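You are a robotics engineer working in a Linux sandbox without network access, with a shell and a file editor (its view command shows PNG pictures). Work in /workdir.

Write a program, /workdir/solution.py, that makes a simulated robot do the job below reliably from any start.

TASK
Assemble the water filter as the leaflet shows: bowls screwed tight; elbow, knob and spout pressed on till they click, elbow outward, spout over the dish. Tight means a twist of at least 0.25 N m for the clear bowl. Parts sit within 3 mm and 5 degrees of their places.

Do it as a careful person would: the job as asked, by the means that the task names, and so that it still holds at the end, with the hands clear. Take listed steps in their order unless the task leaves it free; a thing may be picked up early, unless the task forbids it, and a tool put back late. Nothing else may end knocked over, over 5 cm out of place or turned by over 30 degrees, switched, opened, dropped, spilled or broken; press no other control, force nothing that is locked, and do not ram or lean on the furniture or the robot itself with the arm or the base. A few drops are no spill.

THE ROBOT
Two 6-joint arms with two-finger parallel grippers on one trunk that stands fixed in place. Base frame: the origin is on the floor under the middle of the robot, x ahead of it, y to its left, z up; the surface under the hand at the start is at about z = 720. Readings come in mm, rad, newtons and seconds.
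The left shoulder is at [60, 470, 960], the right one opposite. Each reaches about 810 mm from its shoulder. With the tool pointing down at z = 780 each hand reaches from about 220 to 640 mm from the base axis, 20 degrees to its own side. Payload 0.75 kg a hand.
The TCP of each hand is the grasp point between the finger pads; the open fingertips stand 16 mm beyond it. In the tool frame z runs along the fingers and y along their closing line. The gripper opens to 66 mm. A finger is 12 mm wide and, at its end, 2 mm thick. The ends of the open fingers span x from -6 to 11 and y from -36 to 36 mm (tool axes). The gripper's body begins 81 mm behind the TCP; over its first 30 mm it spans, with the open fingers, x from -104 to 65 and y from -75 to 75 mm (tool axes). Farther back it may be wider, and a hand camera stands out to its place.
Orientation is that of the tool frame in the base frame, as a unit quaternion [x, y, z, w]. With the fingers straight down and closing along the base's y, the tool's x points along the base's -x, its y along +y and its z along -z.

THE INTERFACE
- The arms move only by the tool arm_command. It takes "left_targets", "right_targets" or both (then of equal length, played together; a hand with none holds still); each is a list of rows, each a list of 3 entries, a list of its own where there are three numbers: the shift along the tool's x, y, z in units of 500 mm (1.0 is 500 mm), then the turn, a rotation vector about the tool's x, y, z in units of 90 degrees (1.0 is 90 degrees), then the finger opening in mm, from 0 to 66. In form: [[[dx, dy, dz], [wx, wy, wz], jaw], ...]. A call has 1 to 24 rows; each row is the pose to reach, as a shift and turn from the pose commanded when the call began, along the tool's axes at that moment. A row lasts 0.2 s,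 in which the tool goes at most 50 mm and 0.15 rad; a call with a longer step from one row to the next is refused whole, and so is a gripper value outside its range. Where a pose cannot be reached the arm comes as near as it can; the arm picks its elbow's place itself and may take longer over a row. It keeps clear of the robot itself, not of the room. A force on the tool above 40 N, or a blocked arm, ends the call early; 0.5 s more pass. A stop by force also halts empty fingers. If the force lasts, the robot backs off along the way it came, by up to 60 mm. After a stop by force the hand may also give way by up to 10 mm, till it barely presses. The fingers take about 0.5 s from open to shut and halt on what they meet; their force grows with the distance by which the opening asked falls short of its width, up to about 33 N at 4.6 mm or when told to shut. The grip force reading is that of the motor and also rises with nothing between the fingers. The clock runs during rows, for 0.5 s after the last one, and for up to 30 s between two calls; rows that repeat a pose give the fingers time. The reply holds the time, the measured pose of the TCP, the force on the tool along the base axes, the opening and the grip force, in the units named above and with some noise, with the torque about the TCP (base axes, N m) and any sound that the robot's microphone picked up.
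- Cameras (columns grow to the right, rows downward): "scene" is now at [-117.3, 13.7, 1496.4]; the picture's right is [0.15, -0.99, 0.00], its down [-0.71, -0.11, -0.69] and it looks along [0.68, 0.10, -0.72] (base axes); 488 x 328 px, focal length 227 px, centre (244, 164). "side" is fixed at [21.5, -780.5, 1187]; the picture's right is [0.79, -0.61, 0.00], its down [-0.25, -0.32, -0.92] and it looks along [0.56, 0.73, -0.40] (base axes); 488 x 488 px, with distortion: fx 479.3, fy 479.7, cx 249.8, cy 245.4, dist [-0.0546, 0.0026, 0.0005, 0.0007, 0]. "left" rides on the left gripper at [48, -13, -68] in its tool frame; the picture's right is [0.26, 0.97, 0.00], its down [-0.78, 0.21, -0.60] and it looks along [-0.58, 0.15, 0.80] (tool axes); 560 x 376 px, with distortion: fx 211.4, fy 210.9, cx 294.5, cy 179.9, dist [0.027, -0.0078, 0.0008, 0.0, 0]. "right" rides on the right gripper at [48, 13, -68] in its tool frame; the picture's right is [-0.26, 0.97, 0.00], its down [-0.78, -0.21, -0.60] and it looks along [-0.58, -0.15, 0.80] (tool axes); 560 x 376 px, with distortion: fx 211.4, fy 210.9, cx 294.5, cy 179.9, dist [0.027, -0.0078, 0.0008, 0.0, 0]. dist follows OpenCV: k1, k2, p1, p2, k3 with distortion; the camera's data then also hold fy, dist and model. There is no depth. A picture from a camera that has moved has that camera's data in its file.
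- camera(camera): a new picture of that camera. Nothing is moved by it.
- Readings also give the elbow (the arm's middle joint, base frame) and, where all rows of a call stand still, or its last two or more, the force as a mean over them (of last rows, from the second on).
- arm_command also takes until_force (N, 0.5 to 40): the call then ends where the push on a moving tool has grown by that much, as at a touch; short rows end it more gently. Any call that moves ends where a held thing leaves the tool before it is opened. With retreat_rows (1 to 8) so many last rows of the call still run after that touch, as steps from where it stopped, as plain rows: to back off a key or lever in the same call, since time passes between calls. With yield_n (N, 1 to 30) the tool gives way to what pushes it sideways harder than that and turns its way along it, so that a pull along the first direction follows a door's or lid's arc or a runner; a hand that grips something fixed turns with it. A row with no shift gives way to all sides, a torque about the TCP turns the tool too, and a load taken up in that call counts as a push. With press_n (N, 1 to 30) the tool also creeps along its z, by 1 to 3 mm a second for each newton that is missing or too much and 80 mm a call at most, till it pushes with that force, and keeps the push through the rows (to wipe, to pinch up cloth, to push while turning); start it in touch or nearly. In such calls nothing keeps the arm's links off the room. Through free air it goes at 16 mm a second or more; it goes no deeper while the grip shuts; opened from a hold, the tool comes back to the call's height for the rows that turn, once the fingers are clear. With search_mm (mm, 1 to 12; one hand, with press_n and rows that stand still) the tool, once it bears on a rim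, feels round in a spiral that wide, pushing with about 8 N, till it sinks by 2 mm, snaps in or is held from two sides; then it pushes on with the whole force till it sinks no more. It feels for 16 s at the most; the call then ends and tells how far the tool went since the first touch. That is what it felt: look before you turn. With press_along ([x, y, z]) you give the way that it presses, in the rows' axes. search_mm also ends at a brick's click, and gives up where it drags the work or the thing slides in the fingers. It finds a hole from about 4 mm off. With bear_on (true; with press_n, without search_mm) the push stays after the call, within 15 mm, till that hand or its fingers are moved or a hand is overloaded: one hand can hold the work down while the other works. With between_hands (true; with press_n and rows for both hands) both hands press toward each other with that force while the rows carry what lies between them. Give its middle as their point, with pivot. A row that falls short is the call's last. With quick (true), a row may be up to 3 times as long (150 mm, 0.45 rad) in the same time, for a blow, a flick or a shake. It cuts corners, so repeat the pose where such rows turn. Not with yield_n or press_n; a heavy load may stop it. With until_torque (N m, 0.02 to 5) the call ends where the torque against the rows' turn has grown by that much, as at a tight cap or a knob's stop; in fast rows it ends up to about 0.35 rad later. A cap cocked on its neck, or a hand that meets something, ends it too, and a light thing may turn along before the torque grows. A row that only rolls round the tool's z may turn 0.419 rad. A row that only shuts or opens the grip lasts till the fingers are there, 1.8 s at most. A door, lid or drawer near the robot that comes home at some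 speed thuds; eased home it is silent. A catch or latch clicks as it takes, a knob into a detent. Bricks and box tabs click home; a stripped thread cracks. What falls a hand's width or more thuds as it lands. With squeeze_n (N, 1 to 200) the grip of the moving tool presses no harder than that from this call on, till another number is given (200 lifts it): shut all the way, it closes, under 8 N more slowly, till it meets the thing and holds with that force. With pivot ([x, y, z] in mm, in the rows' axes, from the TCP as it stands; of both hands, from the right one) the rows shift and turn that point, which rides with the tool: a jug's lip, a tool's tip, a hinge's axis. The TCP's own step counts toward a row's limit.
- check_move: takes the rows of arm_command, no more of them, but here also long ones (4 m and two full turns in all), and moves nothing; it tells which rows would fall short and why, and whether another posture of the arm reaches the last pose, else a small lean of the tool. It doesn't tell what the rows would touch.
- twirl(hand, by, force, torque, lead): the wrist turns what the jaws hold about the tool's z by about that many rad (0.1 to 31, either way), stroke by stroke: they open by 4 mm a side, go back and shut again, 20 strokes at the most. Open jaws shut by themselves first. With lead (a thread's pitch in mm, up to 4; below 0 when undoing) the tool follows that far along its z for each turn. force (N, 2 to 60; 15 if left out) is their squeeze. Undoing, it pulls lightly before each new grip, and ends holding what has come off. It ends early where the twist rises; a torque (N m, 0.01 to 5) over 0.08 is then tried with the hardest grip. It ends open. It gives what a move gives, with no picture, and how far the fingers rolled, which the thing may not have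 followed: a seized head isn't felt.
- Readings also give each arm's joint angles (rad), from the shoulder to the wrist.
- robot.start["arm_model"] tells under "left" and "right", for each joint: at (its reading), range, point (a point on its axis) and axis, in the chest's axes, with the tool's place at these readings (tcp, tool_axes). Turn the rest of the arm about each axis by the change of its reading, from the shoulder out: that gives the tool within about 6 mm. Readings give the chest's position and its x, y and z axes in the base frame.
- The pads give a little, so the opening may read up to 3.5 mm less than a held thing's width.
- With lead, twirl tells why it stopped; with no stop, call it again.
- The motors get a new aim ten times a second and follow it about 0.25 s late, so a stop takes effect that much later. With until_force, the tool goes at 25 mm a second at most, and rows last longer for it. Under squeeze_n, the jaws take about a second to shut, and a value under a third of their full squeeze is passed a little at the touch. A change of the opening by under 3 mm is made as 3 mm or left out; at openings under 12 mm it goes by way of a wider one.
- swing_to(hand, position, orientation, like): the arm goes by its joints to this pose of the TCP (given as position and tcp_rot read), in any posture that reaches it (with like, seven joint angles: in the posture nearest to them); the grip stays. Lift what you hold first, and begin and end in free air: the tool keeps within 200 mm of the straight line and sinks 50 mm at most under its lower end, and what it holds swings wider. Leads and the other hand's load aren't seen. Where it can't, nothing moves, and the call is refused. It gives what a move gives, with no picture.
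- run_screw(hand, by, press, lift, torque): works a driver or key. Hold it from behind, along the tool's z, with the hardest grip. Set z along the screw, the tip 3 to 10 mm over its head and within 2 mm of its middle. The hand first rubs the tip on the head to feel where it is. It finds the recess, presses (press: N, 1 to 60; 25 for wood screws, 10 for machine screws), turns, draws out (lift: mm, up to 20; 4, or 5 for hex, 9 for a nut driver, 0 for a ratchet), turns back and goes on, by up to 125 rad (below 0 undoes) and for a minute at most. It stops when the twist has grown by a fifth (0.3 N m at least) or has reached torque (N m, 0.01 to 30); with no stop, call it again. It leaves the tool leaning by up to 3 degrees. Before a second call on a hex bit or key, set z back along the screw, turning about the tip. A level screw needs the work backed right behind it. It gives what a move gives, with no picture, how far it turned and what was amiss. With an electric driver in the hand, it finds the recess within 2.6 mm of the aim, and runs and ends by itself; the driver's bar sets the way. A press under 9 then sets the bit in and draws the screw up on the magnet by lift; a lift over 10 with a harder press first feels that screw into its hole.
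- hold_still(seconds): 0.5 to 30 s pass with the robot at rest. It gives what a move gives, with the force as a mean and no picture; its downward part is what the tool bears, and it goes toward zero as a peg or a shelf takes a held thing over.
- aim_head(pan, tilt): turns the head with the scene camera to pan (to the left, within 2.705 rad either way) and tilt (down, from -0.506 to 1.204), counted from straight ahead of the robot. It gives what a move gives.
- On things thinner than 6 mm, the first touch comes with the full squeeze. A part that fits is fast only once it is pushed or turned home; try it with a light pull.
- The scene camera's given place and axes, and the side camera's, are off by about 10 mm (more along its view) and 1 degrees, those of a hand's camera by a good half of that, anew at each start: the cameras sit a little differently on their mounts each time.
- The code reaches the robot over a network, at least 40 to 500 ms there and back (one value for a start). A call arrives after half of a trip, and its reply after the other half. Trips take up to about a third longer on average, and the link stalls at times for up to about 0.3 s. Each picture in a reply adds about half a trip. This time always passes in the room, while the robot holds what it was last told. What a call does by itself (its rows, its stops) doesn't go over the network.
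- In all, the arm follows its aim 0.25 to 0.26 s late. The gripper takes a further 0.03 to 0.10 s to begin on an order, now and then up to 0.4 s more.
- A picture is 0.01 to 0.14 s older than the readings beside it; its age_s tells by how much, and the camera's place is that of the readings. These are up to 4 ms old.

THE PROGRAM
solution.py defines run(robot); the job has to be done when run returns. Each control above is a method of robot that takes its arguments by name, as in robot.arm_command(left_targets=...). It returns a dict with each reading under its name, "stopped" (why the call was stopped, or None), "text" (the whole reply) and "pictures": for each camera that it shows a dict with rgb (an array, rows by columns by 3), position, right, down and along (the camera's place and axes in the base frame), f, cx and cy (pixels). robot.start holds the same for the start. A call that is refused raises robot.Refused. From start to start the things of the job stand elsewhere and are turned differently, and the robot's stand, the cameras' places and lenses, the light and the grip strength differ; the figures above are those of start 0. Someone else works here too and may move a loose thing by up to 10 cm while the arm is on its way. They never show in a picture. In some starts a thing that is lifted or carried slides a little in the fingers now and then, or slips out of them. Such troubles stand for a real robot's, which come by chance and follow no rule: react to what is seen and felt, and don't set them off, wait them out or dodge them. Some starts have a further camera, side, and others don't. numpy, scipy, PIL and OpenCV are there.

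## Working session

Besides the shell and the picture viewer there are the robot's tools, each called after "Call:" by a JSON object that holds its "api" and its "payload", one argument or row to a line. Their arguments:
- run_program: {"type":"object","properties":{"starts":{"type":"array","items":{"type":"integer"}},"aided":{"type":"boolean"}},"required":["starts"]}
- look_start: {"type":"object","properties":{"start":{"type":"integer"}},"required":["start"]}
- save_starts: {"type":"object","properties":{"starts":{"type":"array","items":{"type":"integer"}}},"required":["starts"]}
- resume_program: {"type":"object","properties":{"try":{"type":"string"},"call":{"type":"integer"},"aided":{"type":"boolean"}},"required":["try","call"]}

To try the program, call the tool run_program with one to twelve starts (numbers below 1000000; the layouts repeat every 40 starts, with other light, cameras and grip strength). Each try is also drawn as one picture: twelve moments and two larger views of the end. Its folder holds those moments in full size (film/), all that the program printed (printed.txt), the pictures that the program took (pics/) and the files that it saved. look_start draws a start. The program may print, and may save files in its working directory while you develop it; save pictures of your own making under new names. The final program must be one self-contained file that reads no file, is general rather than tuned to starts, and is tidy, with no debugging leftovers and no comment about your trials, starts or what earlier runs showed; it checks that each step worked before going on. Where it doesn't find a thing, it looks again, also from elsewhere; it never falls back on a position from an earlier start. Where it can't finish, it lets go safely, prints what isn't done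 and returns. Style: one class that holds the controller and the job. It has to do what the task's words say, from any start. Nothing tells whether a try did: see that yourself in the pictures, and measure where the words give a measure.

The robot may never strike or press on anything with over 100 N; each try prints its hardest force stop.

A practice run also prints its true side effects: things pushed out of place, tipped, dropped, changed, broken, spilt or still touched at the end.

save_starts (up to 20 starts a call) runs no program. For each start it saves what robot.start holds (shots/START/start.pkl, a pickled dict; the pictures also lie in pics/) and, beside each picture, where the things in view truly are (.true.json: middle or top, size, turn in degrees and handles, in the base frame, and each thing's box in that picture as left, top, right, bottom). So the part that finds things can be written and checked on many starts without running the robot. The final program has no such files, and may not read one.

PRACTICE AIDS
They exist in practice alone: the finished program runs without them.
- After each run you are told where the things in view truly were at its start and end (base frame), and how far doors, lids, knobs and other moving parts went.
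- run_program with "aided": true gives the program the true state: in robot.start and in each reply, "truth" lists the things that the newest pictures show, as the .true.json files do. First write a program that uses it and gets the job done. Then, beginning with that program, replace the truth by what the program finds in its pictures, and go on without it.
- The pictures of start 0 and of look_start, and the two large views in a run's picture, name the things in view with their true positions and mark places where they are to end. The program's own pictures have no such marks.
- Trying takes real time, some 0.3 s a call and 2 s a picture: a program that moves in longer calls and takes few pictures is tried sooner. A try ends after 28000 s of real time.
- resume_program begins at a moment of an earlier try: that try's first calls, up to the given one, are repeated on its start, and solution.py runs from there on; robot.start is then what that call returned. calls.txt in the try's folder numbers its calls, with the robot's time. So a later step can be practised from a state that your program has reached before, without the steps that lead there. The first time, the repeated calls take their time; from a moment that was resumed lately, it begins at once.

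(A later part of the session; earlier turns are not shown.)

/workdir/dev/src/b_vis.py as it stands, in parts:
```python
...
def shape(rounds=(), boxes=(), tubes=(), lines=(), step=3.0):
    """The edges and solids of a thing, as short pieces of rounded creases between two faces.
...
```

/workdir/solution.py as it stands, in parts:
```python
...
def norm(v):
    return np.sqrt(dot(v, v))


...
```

Call:
{"api": "run_program", "payload": {
  "starts": [320,321,322,323,324,325,326,327,328,329]
}}

```text
start 320: the program ran to its end; ended at 1746 s after 999 calls; force stops 0; side effects: none; picture: runs/075_start320/film.png
truly, at the start (base frame, mm): red seal ring middle [413.0, 131.0, 734.0], turned -87.0 degrees; sediment candle middle [644.0, 362.0, 767.0], turned -2.0 degrees; red seal ring middle [415.0, 55.0, 734.0], turned -94.0 degrees; carbon candle middle [491.0, 352.0, 767.0], turned 129.0 degrees; red seal ring middle [414.0, -56.0, 734.0], turned -86.0 degrees; ceramic candle middle [382.0, 397.0, 767.0], turned -106.0 degrees; drip dish middle [544.0, -294.0, 732.0], turned -94.0 degrees; drip grid middle [418.0, -246.0, 727.0], turned -118.0 degrees; clear bowl middle [391.0, 258.0, 748.0], turned -57.0 degrees; clear bowl middle [658.0, 455.0, 748.0], turned 155.0 degrees; clear bowl middle [637.0, 153.0, 748.0], turned 56.0 degrees; blue inlet elbow middle [455.0, -432.0, 729.0], turned -60.0 degrees; green knob middle [557.0, -381.0, 730.0], turned 80.0 degrees; chrome spout middle [689.0, -293.0, 730.0], turned -14.0 degrees; filter base middle [525.0, 2.0, 746.0], turned -90.0 degrees
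truly, at the end (base frame, mm): red seal ring middle [523.0, 49.0, 750.0], turned 52.0 degrees; sediment candle middle [524.0, 136.0, 795.0], turned -26.0 degrees; red seal ring middle [522.0, 136.0, 750.0], turned -124.0 degrees; carbon candle middle [523.0, 49.0, 795.0], turned 21.0 degrees; red seal ring middle [522.0, -38.0, 750.0], turned 14.0 degrees; ceramic candle middle [523.0, -38.0, 795.0], turned 29.0 degrees; drip dish middle [521.0, -181.0, 743.0], turned -74.0 degrees; drip grid middle [521.0, -181.0, 756.0], turned -73.0 degrees; clear bowl middle [523.0, 49.0, 801.0], turned 160.0 degrees; clear bowl middle [523.0, 136.0, 801.0], turned -154.0 degrees; clear bowl middle [522.0, -38.0, 801.0], turned -168.0 degrees; blue inlet elbow middle [524.0, 209.0, 765.0], turned -91.0 degrees; green knob middle [494.0, -111.0, 759.0], turned 112.0 degrees; chrome spout middle [534.0, -144.0, 827.0], turned -93.0 degrees
A bowl is tight: the wrist read 0.55 N m.
A bowl is tight: the wrist read 0.56 N m.
A bowl is tight: the wrist read 0.48 N m.
The filter is assembled.

start 321: the program ran to its end; ended at 1818 s after 884 calls; force stops 0; side effects: none; picture: runs/075_start321/film.png
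truly, at the start (base frame, mm): red seal ring middle [314.0, 177.0, 734.0], turned -90.0 degrees; sediment candle middle [398.0, 395.0, 767.0], turned -97.0 degrees; red seal ring middle [316.0, 80.0, 734.0], turned -93.0 degrees; carbon candle middle [291.0, 484.0, 767.0], turned 110.0 degrees; red seal ring middle [314.0, 3.0, 734.0], turned -90.0 degrees; ceramic candle middle [298.0, 377.0, 767.0], turned 129.0 degrees; drip dish middle [542.0, -49.0, 732.0], turned 20.0 degrees; drip grid middle [320.0, -230.0, 727.0], turned 86.0 degrees; clear bowl middle [629.0, 400.0, 748.0], turned -167.0 degrees; clear bowl middle [486.0, 494.0, 748.0], turned -176.0 degrees; clear bowl middle [537.0, 204.0, 748.0], turned -112.0 degrees; blue inlet elbow middle [615.0, -167.0, 729.0], turned -180.0 degrees; green knob middle [298.0, -298.0, 730.0], turned -52.0 degrees; chrome spout middle [591.0, -356.0, 734.0], turned 3.0 degrees; filter base middle [425.0, 52.0, 746.0], turned -90.0 degrees; leaflet middle [700.0, 121.0, 853.0], turned -92.0 degrees
truly, at the end (base frame, mm): red seal ring middle [413.0, 106.0, 750.0], turned 37.0 degrees; sediment candle middle [413.0, 194.0, 795.0], turned -127.0 degrees; red seal ring middle [413.0, 19.0, 750.0], turned -140.0 degrees; carbon candle middle [413.0, 107.0, 795.0], turned 6.0 degrees; red seal ring middle [413.0, 194.0, 750.0], turned -133.0 degrees; ceramic candle middle [413.0, 19.0, 795.0], turned -133.0 degrees; drip dish middle [414.0, -124.0, 743.0], turned 82.0 degrees; drip grid middle [414.0, -125.0, 756.0], turned 85.0 degrees; clear bowl middle [412.0, 194.0, 801.0], turned 55.0 degrees; clear bowl middle [413.0, 107.0, 801.0], turned -168.0 degrees; clear bowl middle [413.0, 20.0, 801.0], turned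 177.0 degrees; blue inlet elbow middle [412.0, 267.0, 765.0], turned -89.0 degrees; green knob middle [385.0, -53.0, 759.0], turned -137.0 degrees; chrome spout middle [428.0, -87.0, 827.0], turned -89.0 degrees
A bowl is tight: the wrist read 0.54 N m.
A bowl is tight: the wrist read 0.56 N m.
A bowl is tight: the wrist read 0.50 N m.
Mishap: the dish is not where it was.
The filter is assembled.

start 322: the program ran to its end; ended at 1608 s after 861 calls; force stops 0; side effects: none; picture: runs/075_start322/film.png
truly, at the start (base frame, mm): red seal ring middle [316.0, 31.0, 734.0], turned -93.0 degrees; sediment candle middle [530.0, -62.0, 767.0], turned -148.0 degrees; red seal ring middle [314.0, -60.0, 734.0], turned -90.0 degrees; carbon candle middle [303.0, 406.0, 767.0], turned -122.0 degrees; red seal ring middle [314.0, -147.0, 734.0], turned -90.0 degrees; ceramic candle middle [550.0, 84.0, 767.0], turned 8.0 degrees; drip dish middle [440.0, -420.0, 732.0], turned 25.0 degrees; drip grid middle [319.0, -253.0, 727.0], turned -66.0 degrees; clear bowl middle [437.0, 224.0, 748.0], turned -122.0 degrees; clear bowl middle [647.0, 314.0, 748.0], turned 17.0 degrees; clear bowl middle [406.0, 397.0, 748.0], turned -37.0 degrees; blue inlet elbow middle [588.0, -284.0, 729.0], turned 14.0 degrees; green knob middle [664.0, -325.0, 730.0], turned -92.0 degrees; chrome spout middle [585.0, -469.0, 730.0], turned -33.0 degrees; filter base middle [425.0, -98.0, 746.0], turned -90.0 degrees; leaflet middle [689.0, -16.0, 853.0], turned -89.0 degrees
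truly, at the end (base frame, mm): red seal ring middle [419.0, 39.0, 750.0], turned 54.0 degrees; sediment candle middle [419.0, 39.0, 795.0], turned -136.0 degrees; red seal ring middle [420.0, -48.0, 750.0], turned -95.0 degrees; carbon candle middle [420.0, -48.0, 795.0], turned 56.0 degrees; red seal ring middle [420.0, -135.0, 750.0], turned -43.0 degrees; ceramic candle middle [420.0, -135.0, 795.0], turned 54.0 degrees; drip dish middle [422.0, -279.0, 743.0], turned 52.0 degrees; drip grid middle [422.0, -279.0, 756.0], turned -28.0 degrees; clear bowl middle [419.0, 39.0, 801.0], turned -168.0 degrees; clear bowl middle [420.0, -135.0, 801.0], turned -65.0 degrees; clear bowl middle [420.0, -48.0, 801.0], turned 176.0 degrees; blue inlet elbow middle [418.0, 113.0, 765.0], turned -90.0 degrees; green knob middle [393.0, -208.0, 759.0], turned -17.0 degrees; chrome spout middle [434.0, -241.0, 827.0], turned -92.0 degrees
A bowl is tight: the wrist read 0.48 N m.
A bowl is tight: the wrist read 0.51 N m.
A bowl is tight: the wrist read 0.53 N m.
The filter is assembled.

start 323: the program ran to its end; ended at 1658 s after 866 calls; force stops 0; side effects: none; picture: runs/075_start323/film.png
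truly, at the start (base frame, mm): red seal ring middle [311.0, 67.0, 734.0], turned -86.0 degrees; sediment candle middle [510.0, 224.0, 767.0], turned 76.0 degrees; red seal ring middle [314.0, -22.0, 734.0], turned -86.0 degrees; carbon candle middle [658.0, 298.0, 767.0], turned -70.0 degrees; red seal ring middle [314.0, -97.0, 734.0], turned -90.0 degrees; ceramic candle middle [436.0, 317.0, 767.0], turned 164.0 degrees; drip dish middle [448.0, -345.0, 732.0], turned 10.0 degrees; drip grid middle [268.0, -188.0, 727.0], turned 20.0 degrees; clear bowl middle [337.0, 311.0, 748.0], turned -155.0 degrees; clear bowl middle [320.0, 190.0, 748.0], turned 145.0 degrees; clear bowl middle [332.0, 416.0, 748.0], turned -162.0 degrees; blue inlet elbow middle [332.0, -290.0, 729.0], turned 2.0 degrees; green knob middle [512.0, -23.0, 730.0], turned 93.0 degrees; chrome spout middle [515.0, -412.0, 738.0], turned 163.0 degrees; filter base middle [425.0, -48.0, 746.0], turned -90.0 degrees; leaflet middle [657.0, 16.0, 853.0], turned -87.0 degrees
truly, at the end (base frame, mm): red seal ring middle [411.0, 86.0, 750.0], turned -132.0 degrees; sediment candle middle [411.0, 86.0, 795.0], turned 64.0 degrees; red seal ring middle [409.0, -87.0, 750.0], turned -59.0 degrees; carbon candle middle [410.0, -1.0, 795.0], turned -20.0 degrees; red seal ring middle [411.0, 0.0, 750.0], turned -57.0 degrees; ceramic candle middle [409.0, -87.0, 795.0], turned -76.0 degrees; drip dish middle [409.0, -231.0, 743.0], turned 24.0 degrees; drip grid middle [409.0, -231.0, 756.0], turned 7.0 degrees; clear bowl middle [410.0, 0.0, 801.0], turned -154.0 degrees; clear bowl middle [411.0, 87.0, 801.0], turned -103.0 degrees; clear bowl middle [410.0, -87.0, 801.0], turned 175.0 degrees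; blue inlet elbow middle [411.0, 160.0, 765.0], turned -91.0 degrees; green knob middle [381.0, -160.0, 759.0], turned 97.0 degrees; chrome spout middle [423.0, -194.0, 827.0], turned -91.0 degrees
A bowl is tight: the wrist read 0.54 N m.
A bowl is tight: the wrist read 0.50 N m.
A bowl is tight: the wrist read 0.58 N m.
The filter is assembled.

start 324: the program ran to its end; ended at 1734 s after 966 calls; force stops 0; side effects: none; picture: runs/075_start324/film.png
truly, at the start (base frame, mm): red seal ring middle [364.0, -23.0, 734.0], turned -90.0 degrees; sediment candle middle [390.0, 205.0, 767.0], turned 173.0 degrees; red seal ring middle [362.0, -111.0, 734.0], turned -91.0 degrees; carbon candle middle [474.0, 214.0, 767.0], turned -61.0 degrees; red seal ring middle [360.0, -202.0, 734.0], turned -90.0 degrees; ceramic candle middle [591.0, -71.0, 767.0], turned -65.0 degrees; drip dish middle [578.0, -305.0, 732.0], turned -126.0 degrees; drip grid middle [421.0, -431.0, 727.0], turned -9.0 degrees; clear bowl middle [368.0, 339.0, 748.0], turned 49.0 degrees; clear bowl middle [673.0, 239.0, 748.0], turned -84.0 degrees; clear bowl middle [588.0, 133.0, 748.0], turned -4.0 degrees; blue inlet elbow middle [667.0, -535.0, 729.0], turned 118.0 degrees; green knob middle [567.0, -212.0, 730.0], turned 37.0 degrees; chrome spout middle [468.0, -567.0, 730.0], turned 116.0 degrees; filter base middle [475.0, -148.0, 746.0], turned -90.0 degrees
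truly, at the end (base frame, mm): red seal ring middle [475.0, -102.0, 750.0], turned 132.0 degrees; sediment candle middle [476.0, -15.0, 795.0], turned 85.0 degrees; red seal ring middle [474.0, -189.0, 750.0], turned 137.0 degrees; carbon candle middle [475.0, -102.0, 795.0], turned -124.0 degrees; red seal ring middle [475.0, -15.0, 750.0], turned 83.0 degrees; ceramic candle middle [473.0, -188.0, 795.0], turned -6.0 degrees; drip dish middle [472.0, -333.0, 743.0], turned -124.0 degrees; drip grid middle [471.0, -333.0, 756.0], turned 33.0 degrees; clear bowl middle [476.0, -15.0, 801.0], turned 85.0 degrees; clear bowl middle [473.0, -189.0, 801.0], turned -104.0 degrees; clear bowl middle [475.0, -102.0, 801.0], turned 174.0 degrees; blue inlet elbow middle [477.0, 58.0, 765.0], turned -92.0 degrees; green knob middle [444.0, -261.0, 759.0], turned 125.0 degrees; chrome spout middle [486.0, -296.0, 827.0], turned -91.0 degrees
A bowl is tight: the wrist read 0.48 N m.
A bowl is tight: the wrist read 0.52 N m.
A bowl is tight: the wrist read 0.51 N m.
The filter is assembled.

start 325: the program ran to its end; ended at 1658 s after 912 calls; force stops 0; side effects: none; picture: runs/075_start325/film.png
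truly, at the start (base frame, mm): red seal ring middle [361.0, 30.0, 734.0], turned -86.0 degrees; sediment candle middle [438.0, 205.0, 767.0], turned -100.0 degrees; red seal ring middle [363.0, -73.0, 734.0], turned -89.0 degrees; carbon candle middle [362.0, 139.0, 767.0], turned -151.0 degrees; red seal ring middle [364.0, -147.0, 734.0], turned -90.0 degrees; ceramic candle middle [595.0, 49.0, 767.0], turned 18.0 degrees; drip dish middle [477.0, -377.0, 732.0], turned 78.0 degrees; drip grid middle [742.0, -324.0, 727.0], turned 128.0 degrees; clear bowl middle [584.0, 360.0, 748.0], turned 68.0 degrees; clear bowl middle [425.0, 424.0, 748.0], turned 160.0 degrees; clear bowl middle [560.0, 187.0, 748.0], turned -10.0 degrees; blue inlet elbow middle [576.0, -111.0, 729.0], turned 129.0 degrees; green knob middle [334.0, -236.0, 730.0], turned 47.0 degrees; chrome spout middle [412.0, -494.0, 730.0], turned -78.0 degrees; filter base middle [475.0, -98.0, 746.0], turned -90.0 degrees
truly, at the end (base frame, mm): red seal ring middle [470.0, 37.0, 750.0], turned -120.0 degrees; sediment candle middle [470.0, 38.0, 795.0], turned 38.0 degrees; red seal ring middle [472.0, -50.0, 750.0], turned -31.0 degrees; carbon candle middle [471.0, -50.0, 795.0], turned 135.0 degrees; red seal ring middle [471.0, -135.0, 750.0], turned -61.0 degrees; ceramic candle middle [471.0, -137.0, 795.0], turned 118.0 degrees; drip dish middle [473.0, -280.0, 743.0], turned 89.0 degrees; drip grid middle [473.0, -280.0, 756.0], turned -131.0 degrees; clear bowl middle [470.0, 37.0, 801.0], turned 86.0 degrees; clear bowl middle [471.0, -50.0, 801.0], turned 146.0 degrees; clear bowl middle [472.0, -137.0, 801.0], turned -115.0 degrees; blue inlet elbow middle [470.0, 111.0,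 765.0], turned -89.0 degrees; green knob middle [444.0, -210.0, 759.0], turned 49.0 degrees; chrome spout middle [486.0, -243.0, 827.0], turned -90.0 degrees
A bowl is tight: the wrist read 0.50 N m.
A bowl is tight: the wrist read 0.51 N m.
A bowl is tight: the wrist read 0.60 N m.
The filter is assembled.

start 326: the program ran to its end; ended at 1637 s after 989 calls; force stops 0; side effects: none; picture: runs/075_start326/film.png
truly, at the start (base frame, mm): red seal ring middle [313.0, 86.0, 734.0], turned -88.0 degrees; sediment candle middle [305.0, 180.0, 767.0], turned 35.0 degrees; red seal ring middle [314.0, -10.0, 734.0], turned -90.0 degrees; carbon candle middle [298.0, 343.0, 767.0], turned 97.0 degrees; red seal ring middle [314.0, -97.0, 734.0], turned -90.0 degrees; ceramic candle middle [560.0, 61.0, 767.0], turned 51.0 degrees; drip dish middle [685.0, -366.0, 732.0], turned 93.0 degrees; drip grid middle [298.0, -214.0, 727.0], turned -160.0 degrees; clear bowl middle [394.0, 267.0, 748.0], turned 76.0 degrees; clear bowl middle [516.0, 355.0, 748.0], turned 128.0 degrees; clear bowl middle [591.0, 219.0, 748.0], turned 80.0 degrees; blue inlet elbow middle [544.0, -44.0, 729.0], turned 159.0 degrees; green knob middle [509.0, -206.0, 730.0], turned -91.0 degrees; chrome spout middle [425.0, -384.0, 730.0], turned -7.0 degrees; filter base middle [425.0, -48.0, 746.0], turned -90.0 degrees; leaflet middle [717.0, -73.0, 853.0], turned -86.0 degrees
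truly, at the end (base frame, mm): red seal ring middle [407.0, 87.0, 750.0], turned -173.0 degrees; sediment candle middle [406.0, 87.0, 795.0], turned 66.0 degrees; red seal ring middle [402.0, 0.0, 750.0], turned -46.0 degrees; carbon candle middle [402.0, 0.0, 795.0], turned -67.0 degrees; red seal ring middle [398.0, -88.0, 750.0], turned -64.0 degrees; ceramic candle middle [398.0, -87.0, 795.0], turned 109.0 degrees; drip dish middle [392.0, -230.0, 743.0], turned 72.0 degrees; drip grid middle [392.0, -230.0, 756.0], turned -149.0 degrees; clear bowl middle [402.0, 0.0, 801.0], turned 138.0 degrees; clear bowl middle [406.0, 87.0, 801.0], turned 68.0 degrees; clear bowl middle [398.0, -87.0, 801.0], turned 173.0 degrees; blue inlet elbow middle [410.0, 160.0, 765.0], turned -92.0 degrees; green knob middle [367.0, -158.0, 759.0], turned -73.0 degrees; chrome spout middle [408.0, -194.0, 827.0], turned -92.0 degrees
A bowl is tight: the wrist read 0.49 N m.
A bowl is tight: the wrist read 0.52 N m.
A bowl is tight: the wrist read 0.56 N m.
Mishap: the load has slipped out of the fingers.
Mishap: the dish is not where it was.
Mishap: the dish is not where it was.
The filter is assembled.

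start 327: the program ran to its end; ended at 1769 s after 873 calls; force stops 0; side effects: none; picture: runs/075_start327/film.png
truly, at the start (base frame, mm): red seal ring middle [313.0, 119.0, 734.0], turned -92.0 degrees; sediment candle middle [395.0, 405.0, 767.0], turned -83.0 degrees; red seal ring middle [314.0, 40.0, 734.0], turned -90.0 degrees; carbon candle middle [362.0, 309.0, 767.0], turned 176.0 degrees; red seal ring middle [317.0, -37.0, 734.0], turned -90.0 degrees; ceramic candle middle [529.0, 121.0, 767.0], turned 156.0 degrees; drip dish middle [323.0, -211.0, 732.0], turned -75.0 degrees; drip grid middle [350.0, -309.0, 727.0], turned -78.0 degrees; clear bowl middle [541.0, 200.0, 748.0], turned -57.0 degrees; clear bowl middle [467.0, 435.0, 748.0], turned 96.0 degrees; clear bowl middle [451.0, 302.0, 769.0], turned -114.0 degrees; blue inlet elbow middle [525.0, -74.0, 729.0], turned -155.0 degrees; green knob middle [544.0, 26.0, 730.0], turned -149.0 degrees; chrome spout middle [533.0, -355.0, 730.0], turned 36.0 degrees; filter base middle [425.0, 2.0, 746.0], turned -90.0 degrees; leaflet middle [716.0, 15.0, 853.0], turned -84.0 degrees
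truly, at the end (base frame, mm): red seal ring middle [411.0, 137.0, 750.0], turned -21.0 degrees; sediment candle middle [411.0, 138.0, 795.0], turned -115.0 degrees; red seal ring middle [413.0, 51.0, 750.0], turned -151.0 degrees; carbon candle middle [412.0, 51.0, 795.0], turned 116.0 degrees; red seal ring middle [412.0, -37.0, 750.0], turned -145.0 degrees; ceramic candle middle [412.0, -36.0, 795.0], turned -120.0 degrees; drip dish middle [413.0, -180.0, 743.0], turned -61.0 degrees; drip grid middle [412.0, -180.0, 756.0], turned -46.0 degrees; clear bowl middle [412.0, -36.0, 801.0], turned 163.0 degrees; clear bowl middle [412.0, 51.0, 801.0], turned -169.0 degrees; clear bowl middle [412.0, 138.0, 801.0], turned -143.0 degrees; blue inlet elbow middle [412.0, 211.0, 765.0], turned -90.0 degrees; green knob middle [384.0, -109.0, 759.0], turned -84.0 degrees; chrome spout middle [426.0, -143.0, 827.0], turned -90.0 degrees
A bowl is tight: the wrist read 0.48 N m.
A bowl is tight: the wrist read 0.49 N m.
A bowl is tight: the wrist read 0.49 N m.
The filter is assembled.

start 328: the program ran to its end; ended at 2081 s after 1026 calls; force stops 0; side effects: none; picture: runs/075_start328/film.png
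truly, at the start (base frame, mm): red seal ring middle [414.0, 86.0, 734.0], turned -89.0 degrees; sediment candle middle [678.0, 347.0, 767.0], turned 137.0 degrees; red seal ring middle [415.0, -20.0, 734.0], turned -95.0 degrees; carbon candle middle [389.0, 338.0, 767.0], turned -148.0 degrees; red seal ring middle [414.0, -97.0, 734.0], turned -90.0 degrees; ceramic candle middle [632.0, 240.0, 767.0], turned -27.0 degrees; drip dish middle [415.0, -253.0, 732.0], turned 170.0 degrees; drip grid middle [409.0, -424.0, 727.0], turned -177.0 degrees; clear bowl middle [586.0, 363.0, 748.0], turned 85.0 degrees; clear bowl middle [457.0, 434.0, 748.0], turned 30.0 degrees; clear bowl middle [453.0, 241.0, 748.0], turned -154.0 degrees; blue inlet elbow middle [518.0, -360.0, 729.0], turned -72.0 degrees; green knob middle [560.0, -429.0, 730.0], turned -121.0 degrees; chrome spout middle [654.0, -413.0, 735.0], turned 166.0 degrees; filter base middle [525.0, -48.0, 746.0], turned -90.0 degrees
truly, at the end (base frame, mm): red seal ring middle [519.0, 83.0, 750.0], turned -120.0 degrees; sediment candle middle [519.0, 84.0, 795.0], turned -143.0 degrees; red seal ring middle [519.0, -4.0, 750.0], turned -64.0 degrees; carbon candle middle [519.0, -3.0, 795.0], turned 28.0 degrees; red seal ring middle [519.0, -90.0, 750.0], turned -47.0 degrees; ceramic candle middle [520.0, -90.0, 795.0], turned -92.0 degrees; drip dish middle [520.0, -234.0, 743.0], turned 171.0 degrees; drip grid middle [521.0, -234.0, 756.0], turned -116.0 degrees; clear bowl middle [519.0, 84.0, 801.0], turned 71.0 degrees; clear bowl middle [519.0, -90.0, 801.0], turned 130.0 degrees; clear bowl middle [519.0, -3.0, 801.0], turned 175.0 degrees; blue inlet elbow middle [519.0, 157.0, 765.0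], turned -89.0 degrees; green knob middle [491.0, -163.0, 759.0], turned -87.0 degrees; chrome spout middle [534.0, -197.0, 827.0], turned -90.0 degrees
A bowl is tight: the wrist read 0.54 N m.
A bowl is tight: the wrist read 0.59 N m.
A bowl is tight: the wrist read 0.52 N m.
The filter is assembled.

start 329: the program ran to its end; ended at 2301 s after 1122 calls; force stops 0; side effects: none; picture: runs/075_start329/film.png
truly, at the start (base frame, mm): red seal ring middle [364.0, 70.0, 734.0], turned -88.0 degrees; sediment candle middle [362.0, 175.0, 767.0], turned 88.0 degrees; red seal ring middle [364.0, -10.0, 734.0], turned -90.0 degrees; carbon candle middle [595.0, 147.0, 767.0], turned -5.0 degrees; red seal ring middle [364.0, -105.0, 734.0], turned -96.0 degrees; ceramic candle middle [501.0, 420.0, 767.0], turned -30.0 degrees; drip dish middle [439.0, -333.0, 732.0], turned 85.0 degrees; drip grid middle [344.0, -255.0, 727.0], turned 101.0 degrees; clear bowl middle [469.0, 316.0, 748.0], turned -48.0 degrees; clear bowl middle [579.0, 11.0, 748.0], turned 106.0 degrees; clear bowl middle [333.0, 364.0, 748.0], turned -103.0 degrees; blue inlet elbow middle [498.0, -458.0, 729.0], turned 155.0 degrees; green knob middle [346.0, -183.0, 730.0], turned -73.0 degrees; chrome spout middle [573.0, -170.0, 734.0], turned -50.0 degrees; filter base middle [475.0, -48.0, 746.0], turned -90.0 degrees
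truly, at the end (base frame, mm): red seal ring middle [460.0, 81.0, 750.0], turned -103.0 degrees; sediment candle middle [460.0, 81.0, 795.0], turned -148.0 degrees; red seal ring middle [454.0, -93.0, 750.0], turned -29.0 degrees; carbon candle middle [458.0, -6.0, 795.0], turned -24.0 degrees; red seal ring middle [457.0, -6.0, 750.0], turned -12.0 degrees; ceramic candle middle [456.0, -93.0, 795.0], turned 53.0 degrees; drip dish middle [451.0, -237.0, 743.0], turned 99.0 degrees; drip grid middle [451.0, -236.0, 756.0], turned 96.0 degrees; clear bowl middle [455.0, -93.0, 801.0], turned 145.0 degrees; clear bowl middle [458.0, -6.0, 801.0], turned -172.0 degrees; clear bowl middle [460.0, 81.0, 801.0], turned 85.0 degrees; blue inlet elbow middle [462.0, 154.0, 765.0], turned -92.0 degrees; green knob middle [425.0, -165.0, 759.0], turned -90.0 degrees; chrome spout middle [466.0, -200.0, 827.0], turned -91.0 degrees
A bowl is tight: the wrist read 0.52 N m.
A bowl is tight: the wrist read 0.52 N m.
A bowl is tight: the wrist read 0.49 N m.
Mishap: the elbow is not where it was.
Mishap: the spout does not go into its seat.
Mishap: the spout does not go into its seat.
The filter is assembled.
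```

```bash
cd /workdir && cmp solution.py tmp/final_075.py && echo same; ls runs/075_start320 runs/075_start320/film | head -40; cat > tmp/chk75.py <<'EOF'
import numpy as np
# ends copied from the run's report: sediment, carbon, ceramic, rings x3, bowls x3, dish, grid, elbow, knob, spout
E={
320:dict(c=[(524,136),(523,49),(523,-38)],r=[(522,136),(523,49),(522,-38)],b=[(523,136),(523,49),(522,-38)],dish=(521,-181),grid=(521,-181),elbow=(524,209,-91),knob=(494,-111),spout=(534,-144,-93),base=(525,2)),
321:dict(c=[(413,194),(413,107),(413,19)],r=[(413,194),(413,106),(413,19)],b=[(412,194),(413,107),(413,20)],dish=(414,-124),grid=(414,-125),elbow=(412,267,-89),knob=(385,-53),spout=(428,-87,-89),base=(425,52)),
322:dict(c=[(419,39),(420,-48),(420,-135)],r=[(419,39),(420,-48),(420,-135)],b=[(419,39),(420,-48),(420,-135)],dish=(422,-279),grid=(422,-279),elbow=(418,113,-90),knob=(393,-208),spout=(434,-241,-92),base=(425,-98)),
323:dict(c=[(411,86),(410,-1),(409,-87)],r=[(411,86),(411,0),(409,-87)],b=[(411,87),(410,0),(410,-87)],dish=(409,-231),grid=(409,-231),elbow=(411,160,-91),knob=(381,-160),spout=(423,-194,-91),base=(425,-48)),
324:dict(c=[(476,-15),(475,-102),(473,-188)],r=[(475,-15),(475,-102),(474,-189)],b=[(476,-15),(475,-102),(473,-189)],dish=(472,-333),grid=(471,-333),elbow=(477,58,-92),knob=(444,-261),spout=(486,-296,-91),base=(475,-148)),
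325:dict(c=[(470,38),(471,-50),(471,-137)],r=[(470,37),(472,-50),(471,-135)],b=[(470,37),(471,-50),(472,-137)],dish=(473,-280),grid=(473,-280),elbow=(470,111,-89),knob=(444,-210),spout=(486,-243,-90),base=(475,-98)),
326:dict(c=[(406,87),(402,0),(398,-87)],r=[(407,87),(402,0),(398,-88)],b=[(406,87),(402,0),(398,-87)],dish=(392,-230),grid=(392,-230),elbow=(410,160,-92),knob=(367,-158),spout=(408,-194,-92),base=(425,-48)),
327:dict(c=[(411,138),(412,51),(412,-36)],r=[(411,137),(413,51),(412,-37)],b=[(412,138),(412,51),(412,-36)],dish=(413,-180),grid=(412,-180),elbow=(412,211,-90),knob=(384,-109),spout=(426,-143,-90),base=(425,2)),
328:dict(c=[(519,84),(519,-3),(520,-90)],r=[(519,83),(519,-4),(519,-90)],b=[(519,84),(519,-3),(519,-90)],dish=(520,-234),grid=(521,-234),elbow=(519,157,-89),knob=(491,-163),spout=(534,-197,-90),base=(525,-48)),
329:dict(c=[(460,81),(458,-6),(456,-93)],r=[(460,81),(457,-6),(454,-93)],b=[(460,81),(458,-6),(455,-93)],dish=(451,-237),grid=(451,-236),elbow=(462,154,-92),knob=(425,-165),spout=(466,-200,-91),base=(475,-48)),
}
N=[(0,133.7),(0,46.5),(0,-40.7)]
model=np.array(N*3+[(0,-185),(0,-185),(0.2,198.8+8.3),(-27.9,-113.9)])
for s,e in E.items():
    P=np.array(e['c']+e['r']+e['b']+[e['dish'],e['grid'],e['elbow'][:2],e['knob']],float)
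    a,b=model-model.mean(0),P-P.mean(0)
    th=np.arctan2((a[:,0]*b[:,1]-a[:,1]*b[:,0]).sum(),(a*b).sum()); R=np.array([[np.cos(th),-np.sin(th)],[np.sin(th),np.cos(th)]])
    o=P.mean(0)-R@model.mean(0); res=np.linalg.norm(P-(model@R.T+o),axis=1); d=np.degrees(th)
    print(s,'base moved %4.1f mm, turned %5.1f'%(np.linalg.norm(o-e['base']),d),'| worst part %.1f mm'%res.max(),'| elbow %+.1f spout %+.1f deg'%(e['elbow'][2]+90-d,e['spout'][2]+90-d),'| spout at',(R.T@(np.array(e['spout'][:2])-o)).round(1))
EOF
python3 tmp/chk75.py
```

```text
same
runs/075_start320:
calls.txt
film
film.png
pics
printed.txt
solution.py

runs/075_start320/film:
00_0s.png
01_49s.png
02_96s.png
03_171s.png
04_266s.png
05_416s.png
06_632s.png
07_822s.png
08_1014s.png
09_1185s.png
10_1465s.png
11_1746s.png
320 base moved  2.6 mm, turned  -0.4 | worst part 1.4 mm | elbow -0.6 spout -2.6 deg | spout at [  12.5 -146.6]
321 base moved 14.6 mm, turned   0.2 | worst part 0.9 mm | elbow +0.8 spout +0.8 deg | spout at [  14.4 -147.3]
322 base moved  6.1 mm, turned   0.5 | worst part 0.5 mm | elbow -0.5 spout -2.5 deg | spout at [  12.6 -146.8]
323 base moved 15.2 mm, turned  -0.4 | worst part 1.0 mm | elbow -0.6 spout -0.6 deg | spout at [  14.  -147.2]
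324 base moved  1.1 mm, turned  -0.8 | worst part 1.1 mm | elbow -1.2 spout -0.2 deg | spout at [  14.1 -147.5]
325 base moved  4.2 mm, turned   0.5 | worst part 1.8 mm | elbow +0.5 spout -0.5 deg | spout at [  13.5 -147.2]
326 base moved 25.0 mm, turned  -2.6 | worst part 1.2 mm | elbow +0.6 spout +0.6 deg | spout at [  14.7 -147.2]
327 base moved 13.2 mm, turned   0.1 | worst part 1.3 mm | elbow -0.1 spout -0.1 deg | spout at [  13.7 -147.4]
328 base moved  5.9 mm, turned   0.2 | worst part 1.2 mm | elbow +0.8 spout -0.2 deg | spout at [  14.2 -147.5]
329 base moved 19.3 mm, turned  -1.6 | worst part 1.3 mm | elbow -0.4 spout +0.6 deg | spout at [  14.  -147.3]
```

View /workdir/runs/075_start326/film.png

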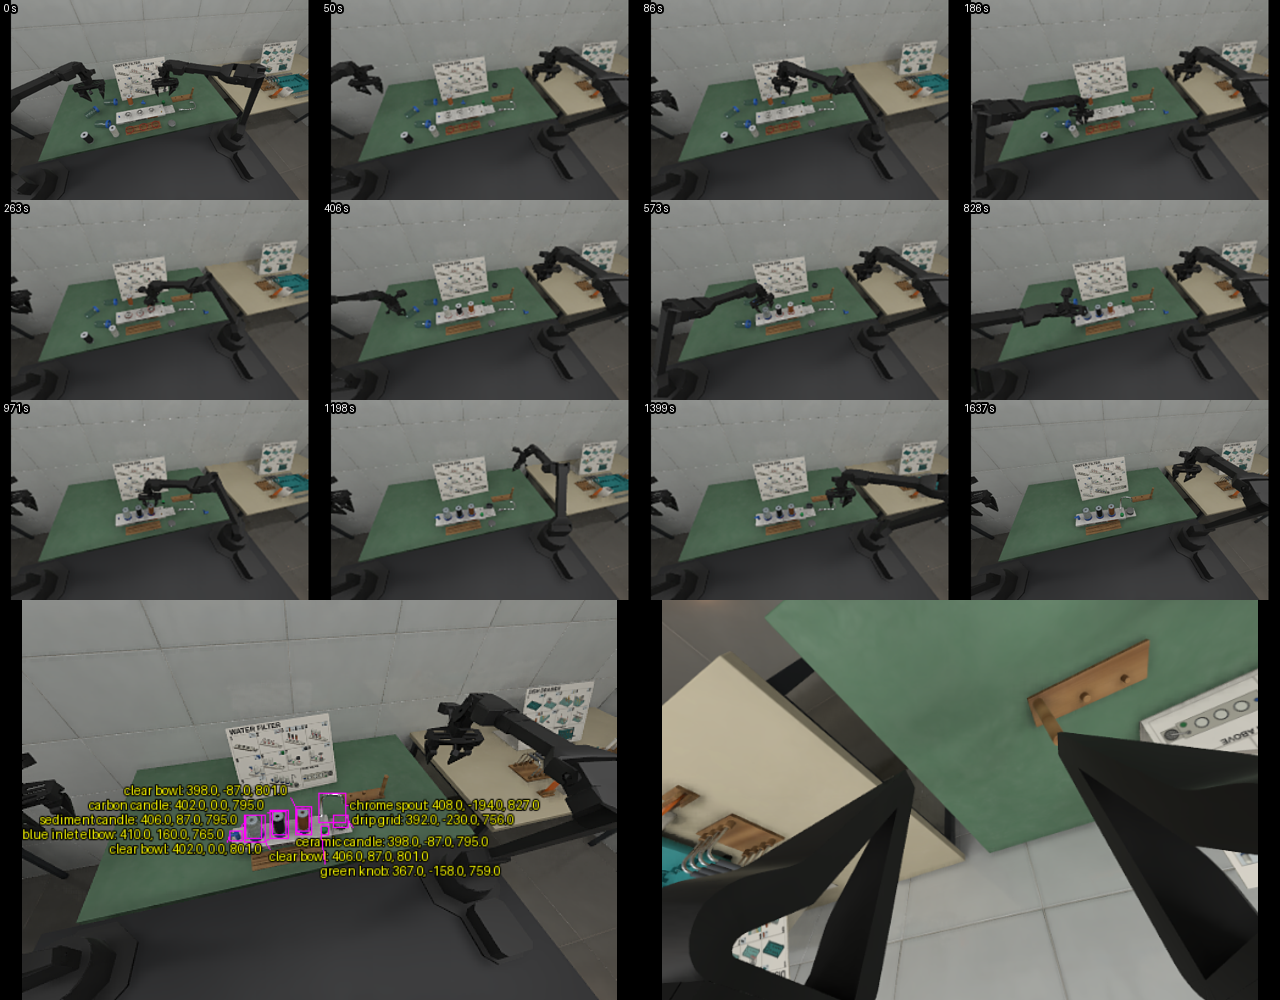

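```bash
cd /workdir && head -c 700 runs/075_start326/calls.txt; echo; for s in 320 321 322 323 324 325 326 327 328 329; do echo $s $(grep -ci 'snap\|click' runs/075_start$s/calls.txt) $(grep -ci 'thud' runs/075_start$s/calls.txt) $(grep -ci 'stopped\|left the' runs/075_start$s/calls.txt); done; grep -n -i 'left the' runs/075_start326/calls.txt | cut -c1-300; cat runs/075_start326/printed.txt; cat tmp/pp.py
```

```text
1 1.7 s swing_to
2 3.5 s swing_to
3 3.5 s camera
4 5.3 s arm_command
5 5.3 s camera
6 6.8 s arm_command
7 6.8 s camera
8 8.5 s arm_command
9 8.6 s camera
10 11.9 s arm_command
11 12.0 s camera
12 14.1 s arm_command
13 14.2 s camera
14 17.2 s arm_command
15 17.4 s camera
16 20.1 s arm_command
17 20.1 s camera
18 22.1 s arm_command
19 22.2 s camera
20 24.4 s arm_command
21 24.5 s camera
22 28.8 s arm_command
23 28.8 s camera
24 32.5 s arm_command
25 32.5 s camera
26 37.0 s arm_command
27 37.1 s camera
28 39.4 s arm_command
29 39.6 s camera
30 43.5 s arm_command
31 43.7 s camera
32 45.4 s arm_command
33 45.5 s camera
34 47.5 s arm_command
35 47.6 s camera
36 49.6 s arm_command
37 49.7 s camera

320 0 0 0
321 0 0 0
322 0 0 0
323 0 0 0
324 0 0 0
325 0 0 0
326 0 0 0
327 0 0 0
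328 0 0 0
329 0 0 0
A bowl is tight: the wrist read 0.49 N m.
A bowl is tight: the wrist read 0.52 N m.
A bowl is tight: the wrist read 0.56 N m.
Mishap: the load has slipped out of the fingers.
Mishap: the dish is not where it was.
Mishap: the dish is not where it was.
The filter is assembled.
import cv2,glob,sys,numpy as np,re
# pp.py RUN scale cols list | first-last call : sheet of the program's own pictures, by call number
run,sc,cols=sys.argv[1],float(sys.argv[2]),int(sys.argv[3])
calls=[l.split() for l in open(f'/workdir/runs/{run}/calls.txt')]
cams=[(int(c[0]),c[1]) for c in calls if c[3]=='camera']
F=sorted((f for f in glob.glob(f'/workdir/runs/{run}/pics/*.png') if not f.split('/')[-1].startswith('000')),key=lambda f:int(f.split('/')[-1].split('_')[0]))
assert len(F)==len(cams),(len(F),len(cams))
want=set()
for s in sys.argv[4].split(','):
    a,_,b=s.partition('-'); want|=set(range(int(a),int(b or a)+1))
ims=[]
for (n,t),f in zip(cams,F):
    if n in want:
        im=cv2.imread(f)[::-1,::-1]
        if len(sys.argv)>5: x0,y0,x1,y1=map(int,sys.argv[5].split(',')); im=im[y0:y1,x0:x1]
        im=cv2.resize(im,None,fx=sc,fy=sc,interpolation=cv2.INTER_AREA if sc<1 else cv2.INTER_CUBIC); cv2.putText(im,f'#{n} {t}s {f.split("/")[-1][:-4]}',(4,14),0,.45,(0,255,255),1); ims.append(im)
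while len(ims)%cols: ims.append(0*ims[0])
cv2.imwrite('/workdir/tmp/s.png',np.vstack([np.hstack(ims[i:i+cols]) for i in range(0,len(ims),cols)]))
```

```bash
cd /workdir && python3 -m py_compile solution.py && grep -n -i 'note(\|open(\|pickle\|truth\|/workdir\|\btrial\|debug\|\bstart [0-9]\|\brun [0-9]\|sleep' solution.py; grep -n '^import\|^from\|^class\|^def run' solution.py; grep -n 'print(' solution.py; grep -n '#' solution.py | grep -v -- '-----' | cut -c1-170
```

```text
5:from contextlib import suppress
6:from functools import lru_cache
7:from itertools import permutations, product
8:from types import SimpleNamespace as NS
10:import cv2
11:import numpy as np
12:from scipy.sparse.csgraph import dijkstra
13:from scipy.spatial.transform import Rotation
797:class Trouble(Exception):
801:class OutOfReach(Trouble):
805:class Blocked(Trouble):
809:class FilterAssembly:
2114:def run(robot):
1881:                print(f'A bowl is tight: the wrist read {max(twists):.2f} N m.')
1970:                print(f'The {thing.name} is fast, but does not look quite in its place.')
2041:                print(f'Mishap: {mishap}.')
2108:            print('The filter is assembled.')
2110:            print(f'Stopped: {trouble}. Not fitted: {", ".join(name for name, _ in to_do)}.')
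115:# How far each joint trails its aim: by itself, for each N m of weight, and the same two against its motion.
117:GIVE = np.array([5.7, 5.7, 4.5, 15, 15, 30]) * 1e-3  # How far each joint gives for each N m.
167:# Log brightness, red over green, blue over green, and the spreads of brightness and hue.
176:BLUR = 0.3  # Pixels by which an outline looks drawn in.
533:SQUAT = ('knob', 'dish', 'grid')  # These stand upright unless they have fallen.
534:MOVABLE = {name for name, _ in STEPS} - {'ring'}  # What can be set down on the table and taken anew.
535:PITCH = 3.0  # Of the bowls' thread.
536:TIGHT, TIGHT_ENOUGH = 0.48, 0.4  # The twist to be read at the wrist, whose own friction adds about 0.1 N m.
537:HOOK = np.radians(12)  # How far a ring is tilted to hook it over its neck.
540:COCKED = [spin(2, turn) @ shift([foot, 0, 2]) @ spin(1, tilt) @ shift([-27, 0, -2])  # How a ring may lean on its neck.
543:                              for tilt in (0.08, 0.16, 0.24) for turn in AROUND])  # How the spout may lean on its peg.
545:REGRASP = 2.5  # The cost of setting a thing down on its way.
547:# Places, headings and tilts of the left hand from which its camera covers its half of the table.
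788:# Where things may stand, seen from the filter's base, as long as the table has not been looked over.
792:# The robot keeps these balls round its hand off its body.
1420:        put[..., kind.widths > 57] += 3  # Held by its collar, a bowl brings the hand close to the table.
1421:        take[..., kind.penalties == 0] += 20 * (ring and thing.pose[2, 2] < 0.97)  # A leaning ring needs a deep pinch.
1602:        if thing.kind.symmetric and move.width > 15:  # Just as firm, but the jaws won't snap shut and topple it if it slips.
1922:            error[2] = max(error[2], error[2] / 2)  # Nothing can lie below its seat.
```

```bash
cd /workdir && python3 - <<'EOF'
import cv2,glob,numpy as np
ims=[]
for s in range(320,330):
    f=sorted(glob.glob(f'runs/075_start{s}/film/*.png'))[-1]
    im=cv2.imread(f); h,w=im.shape[:2]
    im=cv2.resize(im,(560,int(560*h/w)),interpolation=cv2.INTER_CUBIC); cv2.putText(im,str(s),(5,20),0,.7,(0,255,255),2); ims.append(im)
ims+= [0*ims[0]]*2
cv2.imwrite('tmp/ends.png',np.vstack([np.hstack(ims[i:i+3]) for i in range(0,12,3)]))
EOF
```

```text
(no output)
```

View /workdir/tmp/ends.png

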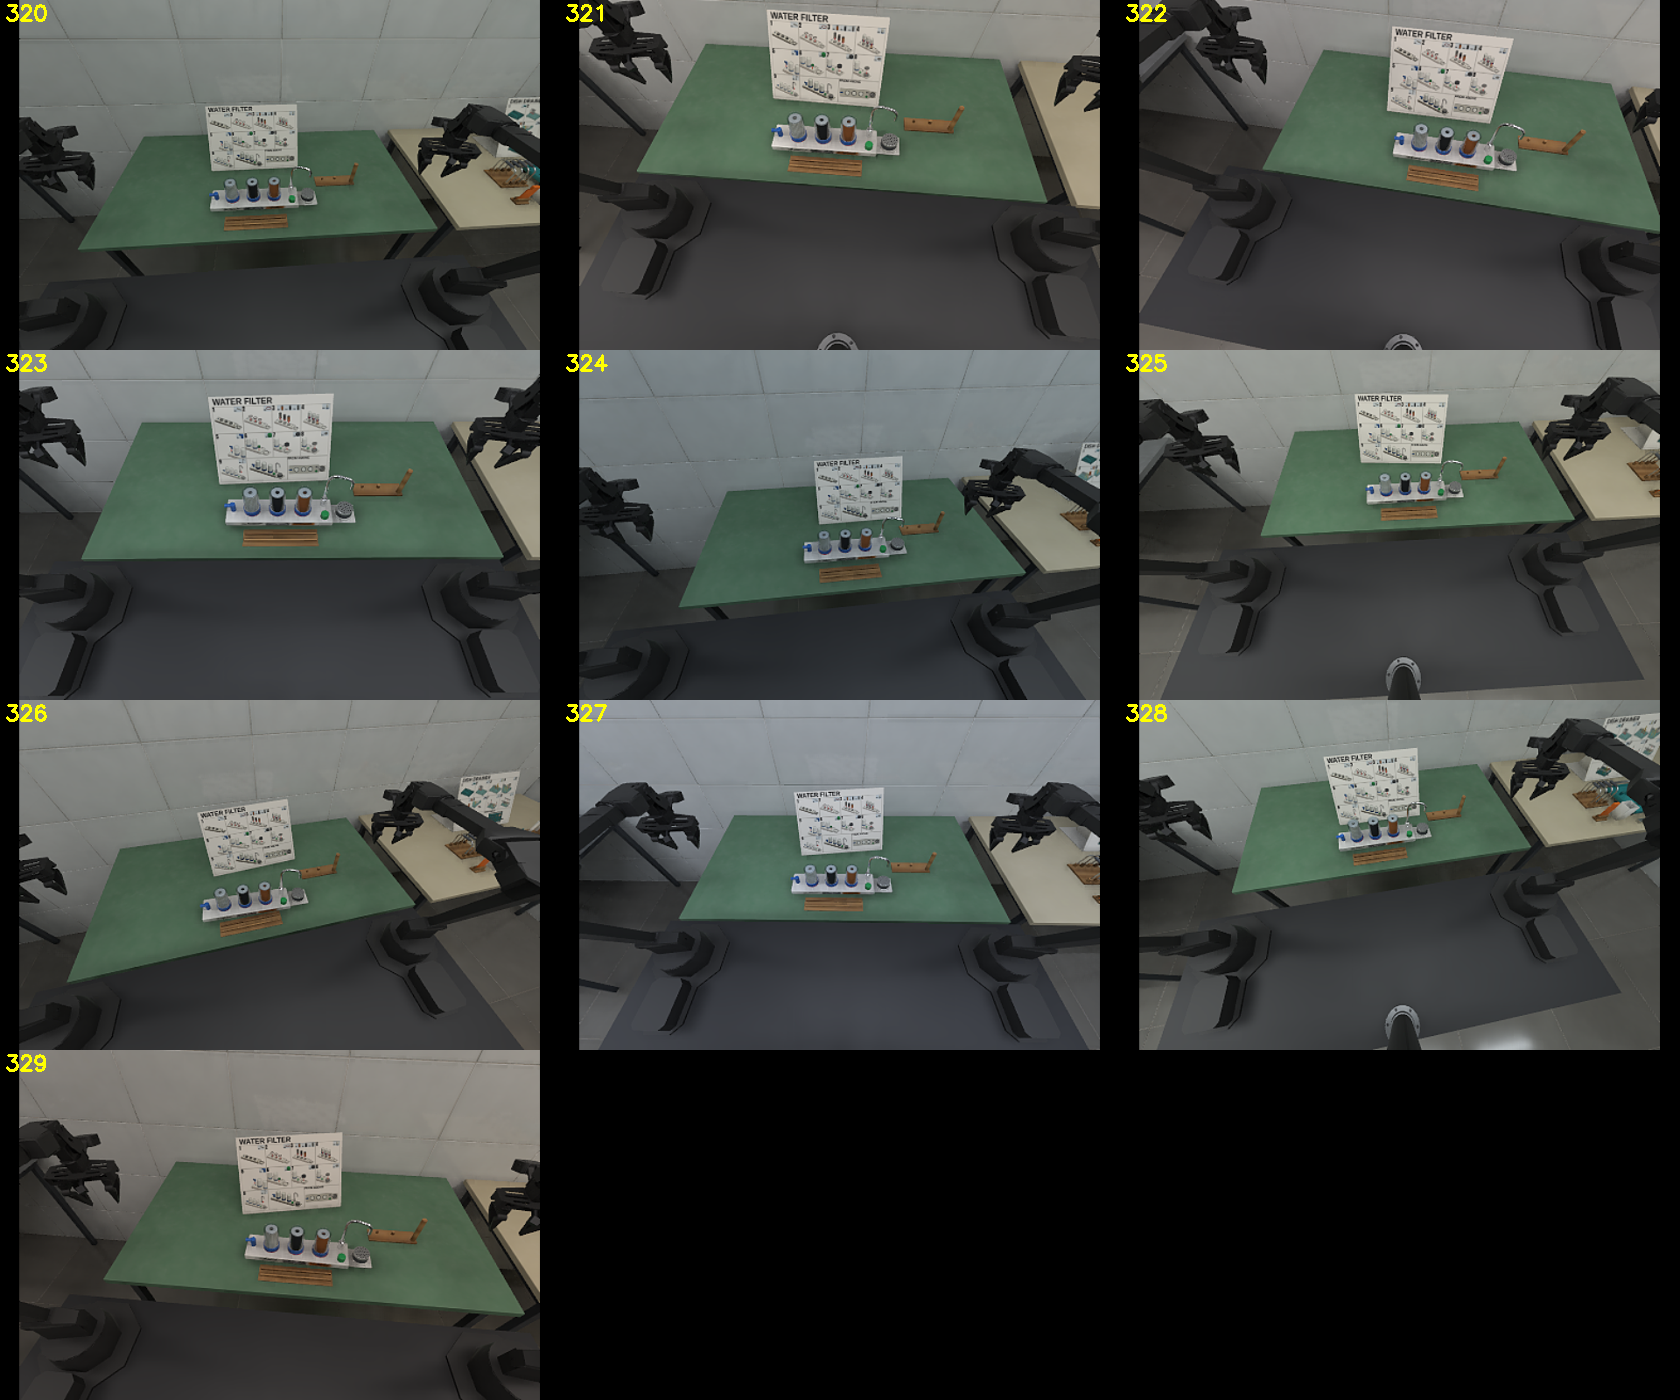

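```bash
cd /workdir && awk '$4=="camera" && $2>1140 && $2<1420 {printf "%s ", $1}' runs/075_start326/calls.txt; echo; L=$(awk '$4=="camera" && $2>1140 && $2<1420 {printf "%s,", $1}' runs/075_start326/calls.txt | sed 's/,$//'); python3 tmp/pp.py 075_start326 0.42 7 $L
```

```text
665 667 669 675 681 683 686 688 690 692 695 698 704 706 709 711 713 715 717 721 723 725 727 729 731 733 735 737 741 743 745 747 749 751 753 755 757 761 763 765 767 769 771 773 775 777 781 783 785 787 789 791 793 795 797 801 803 805 807 809 811 813 815 817 821 823 825 827 829 831 833 835 837 839 844 846 
```

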